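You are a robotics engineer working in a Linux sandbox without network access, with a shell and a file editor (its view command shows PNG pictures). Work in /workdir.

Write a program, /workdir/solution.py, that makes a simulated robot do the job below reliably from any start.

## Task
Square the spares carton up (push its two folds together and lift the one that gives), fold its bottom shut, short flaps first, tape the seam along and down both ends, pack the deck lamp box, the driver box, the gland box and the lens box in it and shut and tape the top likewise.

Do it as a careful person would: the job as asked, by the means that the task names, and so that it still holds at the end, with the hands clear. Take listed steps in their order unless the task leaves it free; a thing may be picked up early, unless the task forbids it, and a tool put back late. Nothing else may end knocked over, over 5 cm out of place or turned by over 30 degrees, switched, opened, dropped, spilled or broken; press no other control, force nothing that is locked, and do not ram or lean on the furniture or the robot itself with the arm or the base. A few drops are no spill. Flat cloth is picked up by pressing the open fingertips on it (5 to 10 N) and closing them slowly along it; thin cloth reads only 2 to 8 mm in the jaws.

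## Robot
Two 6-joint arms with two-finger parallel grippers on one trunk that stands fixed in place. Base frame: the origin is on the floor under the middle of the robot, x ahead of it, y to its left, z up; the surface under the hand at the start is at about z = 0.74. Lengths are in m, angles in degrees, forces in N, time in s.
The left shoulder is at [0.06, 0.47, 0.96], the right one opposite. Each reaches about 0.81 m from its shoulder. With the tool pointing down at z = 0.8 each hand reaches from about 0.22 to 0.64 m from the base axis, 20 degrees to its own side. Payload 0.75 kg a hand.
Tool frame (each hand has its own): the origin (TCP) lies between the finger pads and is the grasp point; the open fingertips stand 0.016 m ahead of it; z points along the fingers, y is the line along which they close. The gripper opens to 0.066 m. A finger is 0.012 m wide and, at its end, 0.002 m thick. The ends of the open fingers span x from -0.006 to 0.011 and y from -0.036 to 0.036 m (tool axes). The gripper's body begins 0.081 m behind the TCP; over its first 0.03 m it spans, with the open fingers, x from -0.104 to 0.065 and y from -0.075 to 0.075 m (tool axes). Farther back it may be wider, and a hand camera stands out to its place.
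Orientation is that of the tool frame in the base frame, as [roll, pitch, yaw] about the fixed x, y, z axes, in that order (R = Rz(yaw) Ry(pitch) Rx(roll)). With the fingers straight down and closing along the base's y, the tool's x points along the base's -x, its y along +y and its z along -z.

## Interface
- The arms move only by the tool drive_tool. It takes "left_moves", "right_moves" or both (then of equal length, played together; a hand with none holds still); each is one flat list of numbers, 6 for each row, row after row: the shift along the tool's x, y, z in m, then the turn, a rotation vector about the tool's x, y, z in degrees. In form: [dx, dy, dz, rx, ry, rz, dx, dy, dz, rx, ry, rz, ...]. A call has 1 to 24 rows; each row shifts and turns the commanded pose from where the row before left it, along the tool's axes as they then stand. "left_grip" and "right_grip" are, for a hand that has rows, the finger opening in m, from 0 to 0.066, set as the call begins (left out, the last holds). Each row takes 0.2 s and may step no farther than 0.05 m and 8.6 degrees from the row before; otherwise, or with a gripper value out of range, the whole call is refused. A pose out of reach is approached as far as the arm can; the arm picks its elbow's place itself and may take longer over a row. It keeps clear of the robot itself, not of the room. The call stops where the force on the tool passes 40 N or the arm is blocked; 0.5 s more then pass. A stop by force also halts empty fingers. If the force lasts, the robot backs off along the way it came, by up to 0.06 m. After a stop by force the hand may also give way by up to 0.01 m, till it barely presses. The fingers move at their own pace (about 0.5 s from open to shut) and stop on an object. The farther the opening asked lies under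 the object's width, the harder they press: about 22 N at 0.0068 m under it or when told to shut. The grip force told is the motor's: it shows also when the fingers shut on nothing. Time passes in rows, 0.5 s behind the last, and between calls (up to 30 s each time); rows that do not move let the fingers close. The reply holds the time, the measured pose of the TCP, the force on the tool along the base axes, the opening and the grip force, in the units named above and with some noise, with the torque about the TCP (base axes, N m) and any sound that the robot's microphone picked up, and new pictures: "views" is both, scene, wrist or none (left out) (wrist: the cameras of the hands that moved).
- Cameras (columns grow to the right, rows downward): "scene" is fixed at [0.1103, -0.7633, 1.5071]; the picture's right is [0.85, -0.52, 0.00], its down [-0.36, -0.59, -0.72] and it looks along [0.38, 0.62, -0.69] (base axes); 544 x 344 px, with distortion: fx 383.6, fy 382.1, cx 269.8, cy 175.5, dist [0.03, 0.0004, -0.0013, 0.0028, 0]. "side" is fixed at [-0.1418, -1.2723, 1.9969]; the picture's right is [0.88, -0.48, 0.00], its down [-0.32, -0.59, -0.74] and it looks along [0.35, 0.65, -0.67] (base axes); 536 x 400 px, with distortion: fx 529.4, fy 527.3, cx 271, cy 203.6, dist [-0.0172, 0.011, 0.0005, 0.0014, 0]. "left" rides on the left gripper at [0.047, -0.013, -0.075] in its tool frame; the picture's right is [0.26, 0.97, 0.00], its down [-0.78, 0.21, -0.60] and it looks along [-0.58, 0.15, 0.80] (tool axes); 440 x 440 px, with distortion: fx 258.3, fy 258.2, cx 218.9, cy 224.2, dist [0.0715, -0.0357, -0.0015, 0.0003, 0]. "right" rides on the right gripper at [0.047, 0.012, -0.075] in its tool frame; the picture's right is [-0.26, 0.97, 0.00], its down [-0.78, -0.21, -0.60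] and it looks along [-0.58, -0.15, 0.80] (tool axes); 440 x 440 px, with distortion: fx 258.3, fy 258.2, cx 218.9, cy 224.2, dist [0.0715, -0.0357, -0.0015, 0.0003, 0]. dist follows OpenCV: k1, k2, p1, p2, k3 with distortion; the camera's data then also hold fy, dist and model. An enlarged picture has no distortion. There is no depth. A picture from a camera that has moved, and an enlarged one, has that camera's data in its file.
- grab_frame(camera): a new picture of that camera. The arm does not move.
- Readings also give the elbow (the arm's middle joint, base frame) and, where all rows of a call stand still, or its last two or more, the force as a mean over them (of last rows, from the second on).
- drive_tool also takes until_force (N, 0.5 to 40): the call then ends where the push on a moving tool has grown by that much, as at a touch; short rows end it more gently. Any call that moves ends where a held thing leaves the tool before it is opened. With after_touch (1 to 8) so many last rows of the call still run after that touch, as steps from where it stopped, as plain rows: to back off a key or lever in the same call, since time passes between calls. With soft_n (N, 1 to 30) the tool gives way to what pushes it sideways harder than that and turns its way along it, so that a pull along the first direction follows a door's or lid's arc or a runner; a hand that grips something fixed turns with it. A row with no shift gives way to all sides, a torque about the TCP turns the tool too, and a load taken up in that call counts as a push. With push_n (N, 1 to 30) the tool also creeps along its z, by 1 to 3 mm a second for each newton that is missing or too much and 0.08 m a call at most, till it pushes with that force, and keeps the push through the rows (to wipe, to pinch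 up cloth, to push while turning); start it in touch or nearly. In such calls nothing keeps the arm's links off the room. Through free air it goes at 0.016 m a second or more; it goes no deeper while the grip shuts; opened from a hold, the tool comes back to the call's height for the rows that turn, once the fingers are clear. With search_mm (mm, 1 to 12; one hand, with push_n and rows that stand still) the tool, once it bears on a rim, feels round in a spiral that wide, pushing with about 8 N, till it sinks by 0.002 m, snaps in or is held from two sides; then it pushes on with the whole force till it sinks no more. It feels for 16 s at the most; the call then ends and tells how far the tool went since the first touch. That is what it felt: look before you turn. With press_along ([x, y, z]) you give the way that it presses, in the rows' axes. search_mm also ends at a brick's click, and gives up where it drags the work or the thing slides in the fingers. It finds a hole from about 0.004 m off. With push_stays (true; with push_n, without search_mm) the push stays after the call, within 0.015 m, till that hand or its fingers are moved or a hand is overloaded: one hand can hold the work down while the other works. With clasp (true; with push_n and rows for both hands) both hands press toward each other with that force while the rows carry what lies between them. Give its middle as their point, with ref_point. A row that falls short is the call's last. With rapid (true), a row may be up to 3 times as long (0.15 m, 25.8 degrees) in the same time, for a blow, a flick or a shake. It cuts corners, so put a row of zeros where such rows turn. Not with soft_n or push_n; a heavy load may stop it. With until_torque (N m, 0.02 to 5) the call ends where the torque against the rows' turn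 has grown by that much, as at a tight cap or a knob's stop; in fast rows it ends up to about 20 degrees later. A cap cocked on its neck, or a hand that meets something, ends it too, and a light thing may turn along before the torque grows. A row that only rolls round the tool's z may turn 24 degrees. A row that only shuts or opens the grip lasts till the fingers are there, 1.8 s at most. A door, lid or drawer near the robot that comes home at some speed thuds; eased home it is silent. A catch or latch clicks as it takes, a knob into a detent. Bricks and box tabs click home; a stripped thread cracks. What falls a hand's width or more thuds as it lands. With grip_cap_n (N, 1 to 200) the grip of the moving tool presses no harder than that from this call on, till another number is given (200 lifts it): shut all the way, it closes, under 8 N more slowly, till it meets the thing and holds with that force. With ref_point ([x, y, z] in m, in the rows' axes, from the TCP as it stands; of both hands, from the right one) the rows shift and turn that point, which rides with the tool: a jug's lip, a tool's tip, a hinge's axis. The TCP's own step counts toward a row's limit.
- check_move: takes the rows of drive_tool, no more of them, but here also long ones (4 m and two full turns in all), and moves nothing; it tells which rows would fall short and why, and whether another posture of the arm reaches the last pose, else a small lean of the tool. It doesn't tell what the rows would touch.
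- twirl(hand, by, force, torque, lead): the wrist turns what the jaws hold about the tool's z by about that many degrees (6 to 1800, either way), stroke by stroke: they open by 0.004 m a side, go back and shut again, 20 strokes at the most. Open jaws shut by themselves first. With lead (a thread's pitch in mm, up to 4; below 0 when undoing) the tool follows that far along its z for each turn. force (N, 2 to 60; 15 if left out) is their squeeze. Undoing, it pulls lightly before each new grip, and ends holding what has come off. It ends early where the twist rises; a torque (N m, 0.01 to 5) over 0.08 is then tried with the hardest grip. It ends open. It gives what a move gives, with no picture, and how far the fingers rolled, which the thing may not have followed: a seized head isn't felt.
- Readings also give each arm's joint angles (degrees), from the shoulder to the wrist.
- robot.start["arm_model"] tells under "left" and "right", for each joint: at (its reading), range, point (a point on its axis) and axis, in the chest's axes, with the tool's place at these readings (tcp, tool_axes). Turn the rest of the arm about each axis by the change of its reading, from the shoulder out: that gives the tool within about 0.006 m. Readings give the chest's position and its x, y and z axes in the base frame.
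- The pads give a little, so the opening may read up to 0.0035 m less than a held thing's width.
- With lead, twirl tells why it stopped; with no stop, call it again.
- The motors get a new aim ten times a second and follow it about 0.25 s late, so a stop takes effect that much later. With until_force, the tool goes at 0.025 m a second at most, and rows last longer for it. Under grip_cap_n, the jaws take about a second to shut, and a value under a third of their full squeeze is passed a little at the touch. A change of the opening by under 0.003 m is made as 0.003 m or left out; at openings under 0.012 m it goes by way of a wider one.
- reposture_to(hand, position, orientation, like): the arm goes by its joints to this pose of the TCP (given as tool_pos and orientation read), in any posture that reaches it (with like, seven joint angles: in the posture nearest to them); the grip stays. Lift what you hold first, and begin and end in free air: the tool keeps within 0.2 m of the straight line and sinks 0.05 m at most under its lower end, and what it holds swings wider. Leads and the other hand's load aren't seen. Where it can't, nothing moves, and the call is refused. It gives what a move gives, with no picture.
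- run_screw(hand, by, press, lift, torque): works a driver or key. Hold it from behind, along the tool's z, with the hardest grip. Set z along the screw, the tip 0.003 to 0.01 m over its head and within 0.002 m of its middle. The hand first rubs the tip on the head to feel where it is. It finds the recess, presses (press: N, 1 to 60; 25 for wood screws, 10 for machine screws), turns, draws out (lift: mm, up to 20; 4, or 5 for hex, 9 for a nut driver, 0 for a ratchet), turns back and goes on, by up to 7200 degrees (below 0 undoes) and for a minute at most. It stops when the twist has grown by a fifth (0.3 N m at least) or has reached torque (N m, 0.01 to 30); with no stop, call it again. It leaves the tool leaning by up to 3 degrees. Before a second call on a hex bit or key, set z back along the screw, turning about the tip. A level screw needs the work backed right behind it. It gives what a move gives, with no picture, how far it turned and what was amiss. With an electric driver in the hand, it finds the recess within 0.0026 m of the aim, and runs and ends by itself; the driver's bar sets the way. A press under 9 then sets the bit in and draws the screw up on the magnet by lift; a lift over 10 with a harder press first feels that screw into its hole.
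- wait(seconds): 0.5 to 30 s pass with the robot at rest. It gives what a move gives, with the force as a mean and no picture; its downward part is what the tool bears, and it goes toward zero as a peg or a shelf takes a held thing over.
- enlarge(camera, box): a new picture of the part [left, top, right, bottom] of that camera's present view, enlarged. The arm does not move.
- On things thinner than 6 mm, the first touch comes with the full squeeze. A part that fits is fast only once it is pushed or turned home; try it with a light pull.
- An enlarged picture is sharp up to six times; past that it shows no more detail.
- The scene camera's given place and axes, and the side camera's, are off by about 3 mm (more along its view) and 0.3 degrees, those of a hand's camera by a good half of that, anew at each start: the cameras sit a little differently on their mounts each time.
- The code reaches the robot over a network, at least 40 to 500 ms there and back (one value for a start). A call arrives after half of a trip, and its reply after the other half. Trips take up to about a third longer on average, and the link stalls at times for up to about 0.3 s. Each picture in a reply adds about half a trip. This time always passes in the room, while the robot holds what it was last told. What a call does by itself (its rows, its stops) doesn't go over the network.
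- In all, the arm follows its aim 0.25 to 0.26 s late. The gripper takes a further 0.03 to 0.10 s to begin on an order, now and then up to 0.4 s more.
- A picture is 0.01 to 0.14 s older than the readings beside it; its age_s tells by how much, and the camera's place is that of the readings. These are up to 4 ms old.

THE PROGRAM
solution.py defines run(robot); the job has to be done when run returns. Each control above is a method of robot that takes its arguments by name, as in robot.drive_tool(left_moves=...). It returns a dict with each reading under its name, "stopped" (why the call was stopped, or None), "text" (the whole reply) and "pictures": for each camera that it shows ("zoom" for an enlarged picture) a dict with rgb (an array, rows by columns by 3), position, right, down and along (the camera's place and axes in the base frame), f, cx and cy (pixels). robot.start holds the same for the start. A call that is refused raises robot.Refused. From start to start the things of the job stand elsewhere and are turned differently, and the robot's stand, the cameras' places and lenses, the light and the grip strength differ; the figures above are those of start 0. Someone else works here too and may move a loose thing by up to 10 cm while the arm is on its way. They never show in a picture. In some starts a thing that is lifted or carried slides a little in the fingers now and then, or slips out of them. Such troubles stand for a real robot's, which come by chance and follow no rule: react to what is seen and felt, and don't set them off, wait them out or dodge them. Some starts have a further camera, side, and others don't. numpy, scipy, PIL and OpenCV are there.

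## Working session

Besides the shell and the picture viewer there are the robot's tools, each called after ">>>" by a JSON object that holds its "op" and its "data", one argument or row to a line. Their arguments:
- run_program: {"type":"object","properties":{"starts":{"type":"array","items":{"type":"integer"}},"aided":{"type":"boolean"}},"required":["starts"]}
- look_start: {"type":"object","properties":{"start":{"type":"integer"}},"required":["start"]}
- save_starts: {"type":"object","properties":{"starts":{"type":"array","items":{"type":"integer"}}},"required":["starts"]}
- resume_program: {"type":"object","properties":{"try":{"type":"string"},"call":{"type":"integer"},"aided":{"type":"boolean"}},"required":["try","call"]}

Start 0 reads:
t: 0.0
left_tool_pos: [0.2893, 0.0129, 0.9453]
left_orientation: [179.3, -0.4, 179.8]
left_ft_force: [0.9, 0.5, -0.3]
left_ft_torque: [-0.04, 0.0, -0.02]
left_width: 0.066
left_gripper_force: 0.1
left_joint angles: [63.3, 33.6, 0.0, 62.4, 0.0, 84.8, 63.1]
left_elbow: [0.1569, 0.2769, 1.177]
right_tool_pos: [0.3429, -0.239, 1.0222]
right_orientation: [-179.6, -0.4, -179.9]
right_ft_force: [-0.4, -1.0, 0.0]
right_ft_torque: [-0.02, 0.0, 0.02]
right_width: 0.066
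right_gripper_force: 0.1
right_joint angles: [39.2, 1.9, 0.0, 95.0, 0.0, 83.7, 39.1]
right_elbow: [0.1138, -0.426, 1.258]
chest position: [0.0, -0.0001, 0.9599]
chest axes: [[1.0, 0.0, 0.0], [0.0, 1.0, 0.0], [0.0, 0.0, 1.0]]
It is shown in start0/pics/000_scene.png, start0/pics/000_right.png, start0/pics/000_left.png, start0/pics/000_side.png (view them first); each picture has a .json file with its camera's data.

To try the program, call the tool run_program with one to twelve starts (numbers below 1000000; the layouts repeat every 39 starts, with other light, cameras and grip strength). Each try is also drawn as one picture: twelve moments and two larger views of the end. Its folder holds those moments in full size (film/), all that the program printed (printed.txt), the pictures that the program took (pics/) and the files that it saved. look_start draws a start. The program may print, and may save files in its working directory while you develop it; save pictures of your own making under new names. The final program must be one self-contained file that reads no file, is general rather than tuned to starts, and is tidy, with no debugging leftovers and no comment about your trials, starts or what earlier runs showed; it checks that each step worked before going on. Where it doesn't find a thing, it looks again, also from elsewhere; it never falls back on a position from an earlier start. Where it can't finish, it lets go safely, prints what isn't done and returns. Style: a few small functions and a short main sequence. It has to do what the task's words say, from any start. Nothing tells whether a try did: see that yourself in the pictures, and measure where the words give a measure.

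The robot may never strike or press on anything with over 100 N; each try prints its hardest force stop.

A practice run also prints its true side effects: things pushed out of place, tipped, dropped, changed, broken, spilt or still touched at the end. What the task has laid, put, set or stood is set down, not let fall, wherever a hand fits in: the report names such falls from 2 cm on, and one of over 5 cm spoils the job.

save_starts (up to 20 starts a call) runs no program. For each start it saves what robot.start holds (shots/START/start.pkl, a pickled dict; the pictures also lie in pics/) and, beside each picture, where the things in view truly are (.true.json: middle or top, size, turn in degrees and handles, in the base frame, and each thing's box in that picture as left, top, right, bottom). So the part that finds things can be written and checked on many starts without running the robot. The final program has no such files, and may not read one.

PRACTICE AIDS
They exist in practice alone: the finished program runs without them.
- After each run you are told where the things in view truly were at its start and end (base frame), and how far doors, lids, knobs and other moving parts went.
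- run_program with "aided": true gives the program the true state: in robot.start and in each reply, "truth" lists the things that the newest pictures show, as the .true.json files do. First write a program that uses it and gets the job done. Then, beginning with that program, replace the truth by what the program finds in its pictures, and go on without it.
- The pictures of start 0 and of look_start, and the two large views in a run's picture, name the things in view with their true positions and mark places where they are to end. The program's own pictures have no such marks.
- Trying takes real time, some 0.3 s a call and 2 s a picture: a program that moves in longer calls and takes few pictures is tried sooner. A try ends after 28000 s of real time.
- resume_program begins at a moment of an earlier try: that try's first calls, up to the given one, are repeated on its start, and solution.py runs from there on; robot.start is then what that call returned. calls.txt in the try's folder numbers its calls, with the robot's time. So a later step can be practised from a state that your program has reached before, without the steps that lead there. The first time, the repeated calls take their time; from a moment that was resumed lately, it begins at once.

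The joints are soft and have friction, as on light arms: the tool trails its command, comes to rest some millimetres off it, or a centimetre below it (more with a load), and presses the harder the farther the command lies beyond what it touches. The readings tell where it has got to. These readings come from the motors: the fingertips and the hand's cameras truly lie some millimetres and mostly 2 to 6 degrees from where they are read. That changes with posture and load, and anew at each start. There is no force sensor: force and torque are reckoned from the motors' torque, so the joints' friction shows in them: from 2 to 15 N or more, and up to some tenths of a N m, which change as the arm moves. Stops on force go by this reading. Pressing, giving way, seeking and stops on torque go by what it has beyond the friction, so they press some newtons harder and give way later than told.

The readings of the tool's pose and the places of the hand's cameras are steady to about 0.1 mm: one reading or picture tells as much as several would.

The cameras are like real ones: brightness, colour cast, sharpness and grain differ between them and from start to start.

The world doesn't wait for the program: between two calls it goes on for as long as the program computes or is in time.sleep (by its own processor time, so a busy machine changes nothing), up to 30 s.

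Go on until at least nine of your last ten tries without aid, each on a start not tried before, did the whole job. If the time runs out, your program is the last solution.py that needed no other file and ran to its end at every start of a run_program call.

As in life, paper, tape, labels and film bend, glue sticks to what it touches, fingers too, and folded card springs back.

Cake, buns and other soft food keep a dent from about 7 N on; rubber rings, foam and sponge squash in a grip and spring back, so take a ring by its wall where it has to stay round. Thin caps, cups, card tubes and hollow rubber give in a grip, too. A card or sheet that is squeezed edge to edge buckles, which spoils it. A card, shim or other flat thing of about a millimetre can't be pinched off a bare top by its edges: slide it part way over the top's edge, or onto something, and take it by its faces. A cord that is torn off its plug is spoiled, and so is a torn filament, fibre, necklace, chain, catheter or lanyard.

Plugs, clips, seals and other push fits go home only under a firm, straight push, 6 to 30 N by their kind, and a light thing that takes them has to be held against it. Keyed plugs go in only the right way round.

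```bash
cd /workdir; ls -laR . | head -50; cat start0/pics/*.json; nproc; free -g; python3 -V
```

```text
.:
total 16
drwxr-xr-x  4 agent agent 4096 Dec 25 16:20 .
drwxr-xr-x 22 root  root  4096 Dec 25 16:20 ..
drwxr-xr-x  2 agent agent 4096 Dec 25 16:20 pics
drwxr-xr-x  3 agent agent 4096 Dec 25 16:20 start0

./pics:
total 8
drwxr-xr-x 2 agent agent 4096 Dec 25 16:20 .
drwxr-xr-x 4 agent agent 4096 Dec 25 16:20 ..

./start0:
total 12
drwxr-xr-x 3 agent agent 4096 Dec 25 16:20 .
drwxr-xr-x 4 agent agent 4096 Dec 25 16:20 ..
drwxr-xr-x 2 agent agent 4096 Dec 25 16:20 pics

./start0/pics:
total 1228
drwxr-xr-x 2 agent agent   4096 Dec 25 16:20 .
drwxr-xr-x 3 agent agent   4096 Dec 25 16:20 ..
-rw-r--r-- 1 agent agent    278 Jan  1  1970 000_left.json
-rw-r--r-- 1 agent agent 299234 Jan  1  1970 000_left.png
-rw-r--r-- 1 agent agent    279 Jan  1  1970 000_right.json
-rw-r--r-- 1 agent agent 275609 Jan  1  1970 000_right.png
-rw-r--r-- 1 agent agent    272 Jan  1  1970 000_scene.json
-rw-r--r-- 1 agent agent 325486 Jan  1  1970 000_scene.png
-rw-r--r-- 1 agent agent    277 Jan  1  1970 000_side.json
-rw-r--r-- 1 agent agent 321414 Jan  1  1970 000_side.png
{"position": [0.2433, -0.0002, 1.0213], "right": [-0.2536, 0.9672, 0.0138], "down": [0.7803, 0.1962, 0.5938], "along": [0.5716, 0.1614, -0.8045], "f": 258.3, "cx": 218.9, "cy": 224.2, "fy": 258.2, "dist": [0.0715, -0.0357, -0.0015, 0.0003, 0], "model": "radial", "age_s": 0.049}{"position": [0.2966, -0.2263, 1.0977], "right": [0.254, 0.9671, -0.0081], "down": [0.7803, -0.1999, 0.5926], "along": [0.5715, -0.1568, -0.8055], "f": 258.3, "cx": 218.9, "cy": 224.2, "fy": 258.2, "dist": [0.0715, -0.0357, -0.0015, 0.0003, 0], "model": "radial", "age_s": 0.023}{"position": [0.1103, -0.7633, 1.5071], "right": [0.8541, -0.5201, 0.0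], "down": [-0.3605, -0.5919, -0.7209], "along": [0.375, 0.6157, -0.693], "f": 383.6, "cx": 269.8, "cy": 175.5, "fy": 382.1, "dist": [0.03, 0.0004, -0.0013, 0.0028, 0], "model": "radial", "age_s": 0.04}{"position": [-0.1418, -1.2723, 1.9969], "right": [0.8791, -0.4767, 0.0], "down": [-0.3187, -0.5876, -0.7437], "along": [0.3545, 0.6538, -0.6685], "f": 529.4, "cx": 271.0, "cy": 203.6, "fy": 527.3, "dist": [-0.0172, 0.011, 0.0005, 0.0014, 0], "model": "radial", "age_s": 0.043}2
               total        used        free      shared  buff/cache   available
Mem:               3           0           3           0           0           3
Swap:              0           0           0
Python 3.13.15
```

View /workdir/start0/pics/000_scene.png

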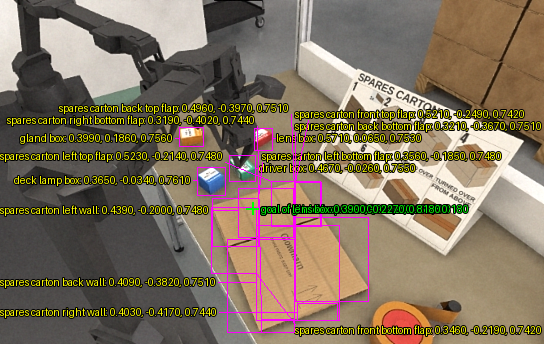

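View /workdir/start0/pics/000_side.png

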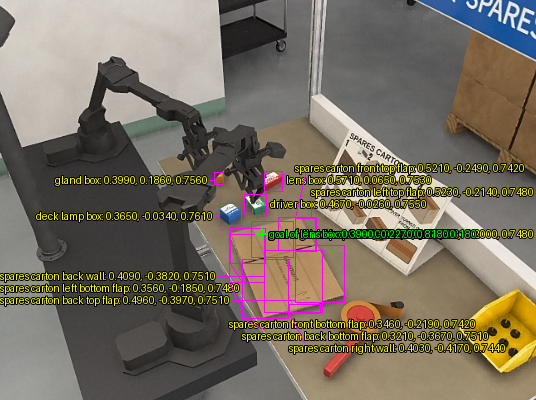

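View /workdir/start0/pics/000_left.png

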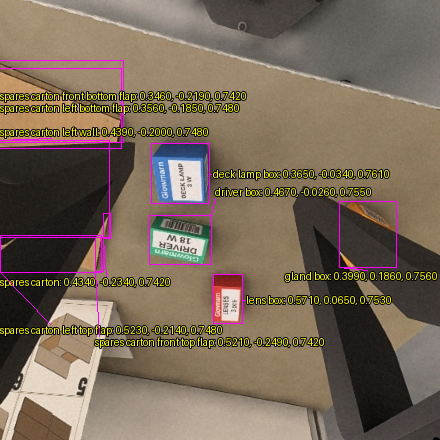

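View /workdir/start0/pics/000_right.png

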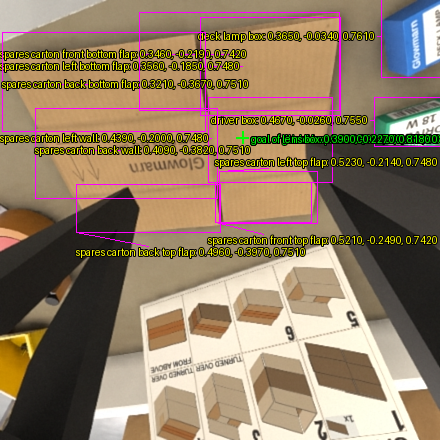

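>>> {"op": "save_starts", "data": {
  "starts": [0,1,2,3,4,5,6,7,8,9,10,11,12,13,14,15,16,17,18,19]
}}

```text
shots/0: start.pkl, pics/000_scene.true.json, pics/000_right.true.json, pics/000_left.true.json, pics/000_side.true.json
shots/1: start.pkl, pics/000_scene.true.json, pics/000_right.true.json, pics/000_left.true.json, pics/000_side.true.json
shots/2: start.pkl, pics/000_scene.true.json, pics/000_right.true.json, pics/000_left.true.json, pics/000_side.true.json
shots/3: start.pkl, pics/000_scene.true.json, pics/000_right.true.json, pics/000_left.true.json, pics/000_side.true.json
shots/4: start.pkl, pics/000_scene.true.json, pics/000_right.true.json, pics/000_left.true.json, pics/000_side.true.json
shots/5: start.pkl, pics/000_scene.true.json, pics/000_right.true.json, pics/000_left.true.json, pics/000_side.true.json
shots/6: start.pkl, pics/000_scene.true.json, pics/000_right.true.json, pics/000_left.true.json, pics/000_side.true.json
shots/7: start.pkl, pics/000_scene.true.json, pics/000_right.true.json, pics/000_left.true.json, pics/000_side.true.json
shots/8: start.pkl, pics/000_scene.true.json, pics/000_right.true.json, pics/000_left.true.json, pics/000_side.true.json
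shots/9: start.pkl, pics/000_scene.true.json, pics/000_right.true.json, pics/000_left.true.json, pics/000_side.true.json
shots/10: start.pkl, pics/000_scene.true.json, pics/000_right.true.json, pics/000_left.true.json, pics/000_side.true.json
shots/11: start.pkl, pics/000_scene.true.json, pics/000_right.true.json, pics/000_left.true.json, pics/000_side.true.json
shots/12: start.pkl, pics/000_scene.true.json, pics/000_right.true.json, pics/000_left.true.json, pics/000_side.true.json
shots/13: start.pkl, pics/000_scene.true.json, pics/000_right.true.json, pics/000_left.true.json, pics/000_side.true.json
shots/14: start.pkl, pics/000_scene.true.json, pics/000_right.true.json, pics/000_left.true.json, pics/000_side.true.json
shots/15: start.pkl, pics/000_scene.true.json, pics/000_right.true.json, pics/000_left.true.json, pics/000_side.true.json
shots/16: start.pkl, pics/000_scene.true.json, pics/000_right.true.json, pics/000_left.true.json, pics/000_side.true.json
shots/17: start.pkl, pics/000_scene.true.json, pics/000_right.true.json, pics/000_left.true.json, pics/000_side.true.json
shots/18: start.pkl, pics/000_scene.true.json, pics/000_right.true.json, pics/000_left.true.json, pics/000_side.true.json
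shots/19: start.pkl, pics/000_scene.true.json, pics/000_right.true.json, pics/000_left.true.json, pics/000_side.true.json
```

>>> {"op": "save_starts", "data": {
  "starts": [20,21,22,23,24,25,26,27,28,29,30,31,32,33,34,35,36,37,38]
}}

```text
shots/20: start.pkl, pics/000_scene.true.json, pics/000_right.true.json, pics/000_left.true.json, pics/000_side.true.json
shots/21: start.pkl, pics/000_scene.true.json, pics/000_right.true.json, pics/000_left.true.json, pics/000_side.true.json
shots/22: start.pkl, pics/000_scene.true.json, pics/000_right.true.json, pics/000_left.true.json, pics/000_side.true.json
shots/23: start.pkl, pics/000_scene.true.json, pics/000_right.true.json, pics/000_left.true.json, pics/000_side.true.json
shots/24: start.pkl, pics/000_scene.true.json, pics/000_right.true.json, pics/000_left.true.json, pics/000_side.true.json
shots/25: start.pkl, pics/000_scene.true.json, pics/000_right.true.json, pics/000_left.true.json, pics/000_side.true.json
shots/26: start.pkl, pics/000_scene.true.json, pics/000_right.true.json, pics/000_left.true.json, pics/000_side.true.json
shots/27: start.pkl, pics/000_scene.true.json, pics/000_right.true.json, pics/000_left.true.json, pics/000_side.true.json
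shots/28: start.pkl, pics/000_scene.true.json, pics/000_right.true.json, pics/000_left.true.json, pics/000_side.true.json
shots/29: start.pkl, pics/000_scene.true.json, pics/000_right.true.json, pics/000_left.true.json, pics/000_side.true.json
shots/30: start.pkl, pics/000_scene.true.json, pics/000_right.true.json, pics/000_left.true.json, pics/000_side.true.json
shots/31: start.pkl, pics/000_scene.true.json, pics/000_right.true.json, pics/000_left.true.json, pics/000_side.true.json
shots/32: start.pkl, pics/000_scene.true.json, pics/000_right.true.json, pics/000_left.true.json, pics/000_side.true.json
shots/33: start.pkl, pics/000_scene.true.json, pics/000_right.true.json, pics/000_left.true.json, pics/000_side.true.json
shots/34: start.pkl, pics/000_scene.true.json, pics/000_right.true.json, pics/000_left.true.json, pics/000_side.true.json
shots/35: start.pkl, pics/000_scene.true.json, pics/000_right.true.json, pics/000_left.true.json, pics/000_side.true.json
shots/36: start.pkl, pics/000_scene.true.json, pics/000_right.true.json, pics/000_left.true.json, pics/000_side.true.json
shots/37: start.pkl, pics/000_scene.true.json, pics/000_right.true.json, pics/000_left.true.json, pics/000_side.true.json
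shots/38: start.pkl, pics/000_scene.true.json, pics/000_right.true.json, pics/000_left.true.json, pics/000_side.true.json
```

```bash
cd /workdir; ls -R shots/0; cat shots/0/pics/000_side.true.json; echo; python3 -c "
import pickle
s=pickle.load(open('shots/0/start.pkl','rb'))
for k,v in s.items():
    if k=='pictures':
        for c,p in v.items(): print(c,{a:(b if a!='rgb' else b.shape) for a,b in p.items()})
    else: print(k,v)
"
```

```text
shots/0:
pics
start.pkl

shots/0/pics:
000_left.json
000_left.png
000_left.true.json
000_right.json
000_right.png
000_right.true.json
000_scene.json
000_scene.png
000_scene.true.json
000_side.json
000_side.png
000_side.true.json
{"time_s": 0.0, "things": [{"name": "spares carton", "centre": [0.434, -0.234, 0.742], "size": [0.22, 0.101, 0.004], "yaw": -100.0, "tilt": 0, "foot_top_z": [0.74, 0.743]}, {"name": "deck lamp box", "centre": [0.365, -0.034, 0.761], "size": [0.052, 0.052, 0.042], "yaw": -167.0, "tilt": 0, "foot_top_z": [0.74, 0.782], "box": [219, 203, 241, 225]}, {"name": "spares carton inside", "top": [0.39, -0.227, 0.818], "size": [0.208, 0.138], "yaw": -100.0}, {"name": "driver box", "centre": [0.467, -0.026, 0.755], "size": [0.075, 0.046, 0.03], "yaw": -89.0, "tilt": 0, "foot_top_z": [0.74, 0.77], "box": [244, 194, 266, 215]}, {"name": "gland box", "centre": [0.399, 0.186, 0.756], "size": [0.05, 0.066, 0.032], "yaw": -107.0, "tilt": 0, "foot_top_z": [0.74, 0.772], "box": [214, 172, 223, 184]}, {"name": "lens box", "centre": [0.571, 0.065, 0.753], "size": [0.088, 0.044, 0.026], "yaw": -167.0, "tilt": 0, "foot_top_z": [0.74, 0.766], "box": [264, 171, 282, 191]}, {"name": "spares carton left bottom flap", "centre": [0.356, -0.185, 0.748], "handles": [[0.322, -0.204, 0.749]], "moves": "turns", "axis": [-0.17, -0.99, 0.03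], "pivot": [0.393, -0.192, 0.748], "now": 0.0, "shut_open": [90.0, 0.0], "box": [230, 228, 265, 263]}, {"name": "spares carton front bottom flap", "centre": [0.346, -0.219, 0.742], "handles": [[0.322, -0.179, 0.742]], "moves": "turns", "axis": [0.17, 0.99, 0.0], "pivot": [0.384, -0.226, 0.742], "now": 0.0, "shut_open": [90.0, 0.0], "box": [229, 234, 264, 282]}, {"name": "spares carton left wall", "centre": [0.439, -0.2, 0.748], "moves": "turns", "axis": [-0.99, 0.17, 0.0], "pivot": [0.427, -0.273, 0.749], "now": 2.0, "shut_open": [90.0, 0.0], "box": [251, 221, 293, 257]}, {"name": "spares carton back bottom flap", "centre": [0.321, -0.367, 0.751], "handles": [[0.286, -0.397, 0.751]], "moves": "turns", "axis": [-0.17, -0.99, 0.0], "pivot": [0.359, -0.374, 0.751], "now": 0.0, "shut_open": [90.0, 0.0], "box": [242, 259, 288, 318]}, {"name": "spares carton back wall", "centre": [0.409, -0.382, 0.751], "moves": "turns", "axis": [-0.99, 0.17, 0.0], "pivot": [0.39, -0.49, 0.749], "now": 178.0, "shut_open": [90.0, 0.0], "box": [264, 250, 322, 312]}, {"name": "spares carton right bottom flap", "centre": [0.319, -0.402, 0.744], "handles": [[0.294, -0.374, 0.744]], "moves": "turns", "axis": [0.17, 0.99, -0.03], "pivot": [0.357, -0.409, 0.744], "now": -0.0, "shut_open": [90.0, 0.0]}, {"name": "spares carton left top flap", "centre": [0.523, -0.214, 0.748], "handles": [[0.552, -0.219, 0.748]], "moves": "turns", "axis": [0.17, 0.99, -0.03], "pivot": [0.485, -0.207, 0.748], "now": 0.0, "shut_open": [90.0, 0.0], "box": [278, 217, 315, 250]}, {"name": "spares carton front top flap", "centre": [0.521, -0.249, 0.742], "handles": [[0.55, -0.254, 0.742]], "moves": "turns", "axis": [-0.17, -0.99, 0.0], "pivot": [0.483, -0.243, 0.742], "now": 0.0, "shut_open": [90.0, 0.0], "box": [295, 218, 316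, 251]}, {"name": "spares carton right wall", "centre": [0.403, -0.417, 0.744], "moves": "turns", "axis": [-0.99, 0.17, 0.0], "pivot": [0.415, -0.343, 0.743], "now": 2.0, "shut_open": [90.0, 0.0], "box": [289, 304, 320, 313]}, {"name": "spares carton back top flap", "centre": [0.496, -0.397, 0.751], "handles": [[0.526, -0.402, 0.751]], "moves": "turns", "axis": [0.17, 0.99, 0.0], "pivot": [0.459, -0.39, 0.751], "now": 0.0, "shut_open": [90.0, 0.0], "box": [295, 245, 344, 302]}]}
stopped None
text t: 0.0
left_tool_pos: [0.2893, 0.0129, 0.9453]
left_orientation: [179.3, -0.4, 179.8]
left_ft_force: [0.9, 0.5, -0.3]
left_ft_torque: [-0.04, 0.0, -0.02]
left_width: 0.066
left_gripper_force: 0.1
left_joint angles: [63.3, 33.6, 0.0, 62.4, 0.0, 84.8, 63.1]
left_elbow: [0.1569, 0.2769, 1.177]
right_tool_pos: [0.3429, -0.239, 1.0222]
right_orientation: [-179.6, -0.4, -179.9]
right_ft_force: [-0.4, -1.0, 0.0]
right_ft_torque: [-0.02, 0.0, 0.02]
right_width: 0.066
right_gripper_force: 0.1
right_joint angles: [39.2, 1.9, 0.0, 95.0, 0.0, 83.7, 39.1]
right_elbow: [0.1138, -0.426, 1.258]
chest position: [0.0, -0.0001, 0.9599]
chest axes: [[1.0, 0.0, 0.0], [0.0, 1.0, 0.0], [0.0, 0.0, 1.0]]
t 0.0
left_tool_pos [0.2893, 0.0129, 0.9453]
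left_orientation [179.3, -0.4, 179.8]
left_ft_force [0.9, 0.5, -0.3]
left_ft_torque [-0.04, 0.0, -0.02]
left_width 0.066
left_gripper_force 0.1
left_joint angles [63.3, 33.6, 0.0, 62.4, 0.0, 84.8, 63.1]
left_elbow [0.1569, 0.2769, 1.177]
right_tool_pos [0.3429, -0.239, 1.0222]
right_orientation [-179.6, -0.4, -179.9]
right_ft_force [-0.4, -1.0, 0.0]
right_ft_torque [-0.02, 0.0, 0.02]
right_width 0.066
right_gripper_force 0.1
right_joint angles [39.2, 1.9, 0.0, 95.0, 0.0, 83.7, 39.1]
right_elbow [0.1138, -0.426, 1.258]
chest position [0.0, -0.0001, 0.9599]
chest axes [[1.0, 0.0, 0.0], [0.0, 1.0, 0.0], [0.0, 0.0, 1.0]]
scene {'position': array([ 0.1103, -0.7633,  1.5071]), 'right': array([ 0.8541, -0.5201,  0.    ]), 'down': array([-0.3605, -0.5919, -0.7209]), 'along': array([ 0.375 ,  0.6157, -0.693 ]), 'f': 383.6, 'cx': 269.8, 'cy': 175.5, 'fy': 382.1, 'dist': array([ 0.03  ,  0.0004, -0.0013,  0.0028,  0.    ]), 'model': 'radial', 'age_s': 0.04, 'rgb': (344, 544, 3)}
right {'position': array([ 0.2966, -0.2263,  1.0977]), 'right': array([ 0.254 ,  0.9671, -0.0081]), 'down': array([ 0.7803, -0.1999,  0.5926]), 'along': array([ 0.5715, -0.1568, -0.8055]), 'f': 258.3, 'cx': 218.9, 'cy': 224.2, 'fy': 258.2, 'dist': array([ 0.0715, -0.0357, -0.0015,  0.0003,  0.    ]), 'model': 'radial', 'age_s': 0.023, 'rgb': (440, 440, 3)}
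left {'position': array([ 2.4330e-01, -2.0000e-04,  1.0213e+00]), 'right': array([-0.2536,  0.9672,  0.0138]), 'down': array([0.7803, 0.1962, 0.5938]), 'along': array([ 0.5716,  0.1614, -0.8045]), 'f': 258.3, 'cx': 218.9, 'cy': 224.2, 'fy': 258.2, 'dist': array([ 0.0715, -0.0357, -0.0015,  0.0003,  0.    ]), 'model': 'radial', 'age_s': 0.049, 'rgb': (440, 440, 3)}
side {'position': array([-0.1418, -1.2723,  1.9969]), 'right': array([ 0.8791, -0.4767,  0.    ]), 'down': array([-0.3187, -0.5876, -0.7437]), 'along': array([ 0.3545,  0.6538, -0.6685]), 'f': 529.4, 'cx': 271.0, 'cy': 203.6, 'fy': 527.3, 'dist': array([-0.0172,  0.011 ,  0.0005,  0.0014,  0.    ]), 'model': 'radial', 'age_s': 0.043, 'rgb': (400, 536, 3)}
arm_model {'left': {'at': [63.34, 33.65, 0.0, 62.42, 0.04, 84.75, 63.13], 'range': [[-175.0, 175.0], [-104.0, 70.0], [0.0, 0.0], [2.0, 178.0], [-175.0, 175.0], [-105.0, 126.0], [-175.0, 175.0]], 'point': [[0.06, 0.47, -0.0481], [0.06, 0.47, 0.0], [0.06, 0.47, 0.0], [0.1568, 0.2771, 0.2167], [0.246, 0.0994, 0.1956], [0.2906, 0.0105, 0.185], [0.2899, 0.0118, 0.0803]], 'axis': [[0.0, 0.0, -1.0], [0.8937, 0.4486, 0.0], [0.0, 0.0, 0.0], [0.8937, 0.4486, 0.0], [-0.4461, 0.8887, 0.1057], [0.8937, 0.4487, -0.0008], [0.0071, -0.0124, 0.9999]], 'slides': [False, False, False, False, False, False, False], 'tcp': [0.2893, 0.013, -0.0147], 'tool_axes': [[-1.0, 0.0028, 0.0063], [0.0029, 0.9999, 0.0124], [-0.0063, 0.0124, -0.9999]]}, 'right': {'at': [39.23, 1.88, 0.0, 95.04, -0.04, 83.65, 39.1], 'range': [[-175.0, 175.0], [-104.0, 70.0], [0.0, 0.0], [2.0, 178.0], [-175.0, 175.0], [-105.0, 126.0], [-175.0, 175.0]], 'point': [[0.06, -0.47, -0.048], [0.06, -0.47, 0.0], [0.06, -0.47, 0.0], [0.1137, -0.4261, 0.2979], [0.2675, -0.3006, 0.2738], [0.3444, -0.2378, 0.2618], [0.3436,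 -0.2385, 0.157]], 'axis': [[0.0, 0.0, 1.0], [-0.6325, 0.7746, 0.0], [0.0, 0.0, 0.0], [-0.6325, 0.7746, 0.0], [0.769, 0.6279, -0.1204], [-0.6325, 0.7746, -0.0006], [-0.0073, -0.0068, -1.0]], 'slides': [False, False, False, False, False, False, False], 'tcp': [0.343, -0.2391, 0.062], 'tool_axes': [[-1.0, -0.0015, 0.0065], [-0.0016, 1.0, -0.0068], [-0.0065, -0.0068, -1.0]]}}
```

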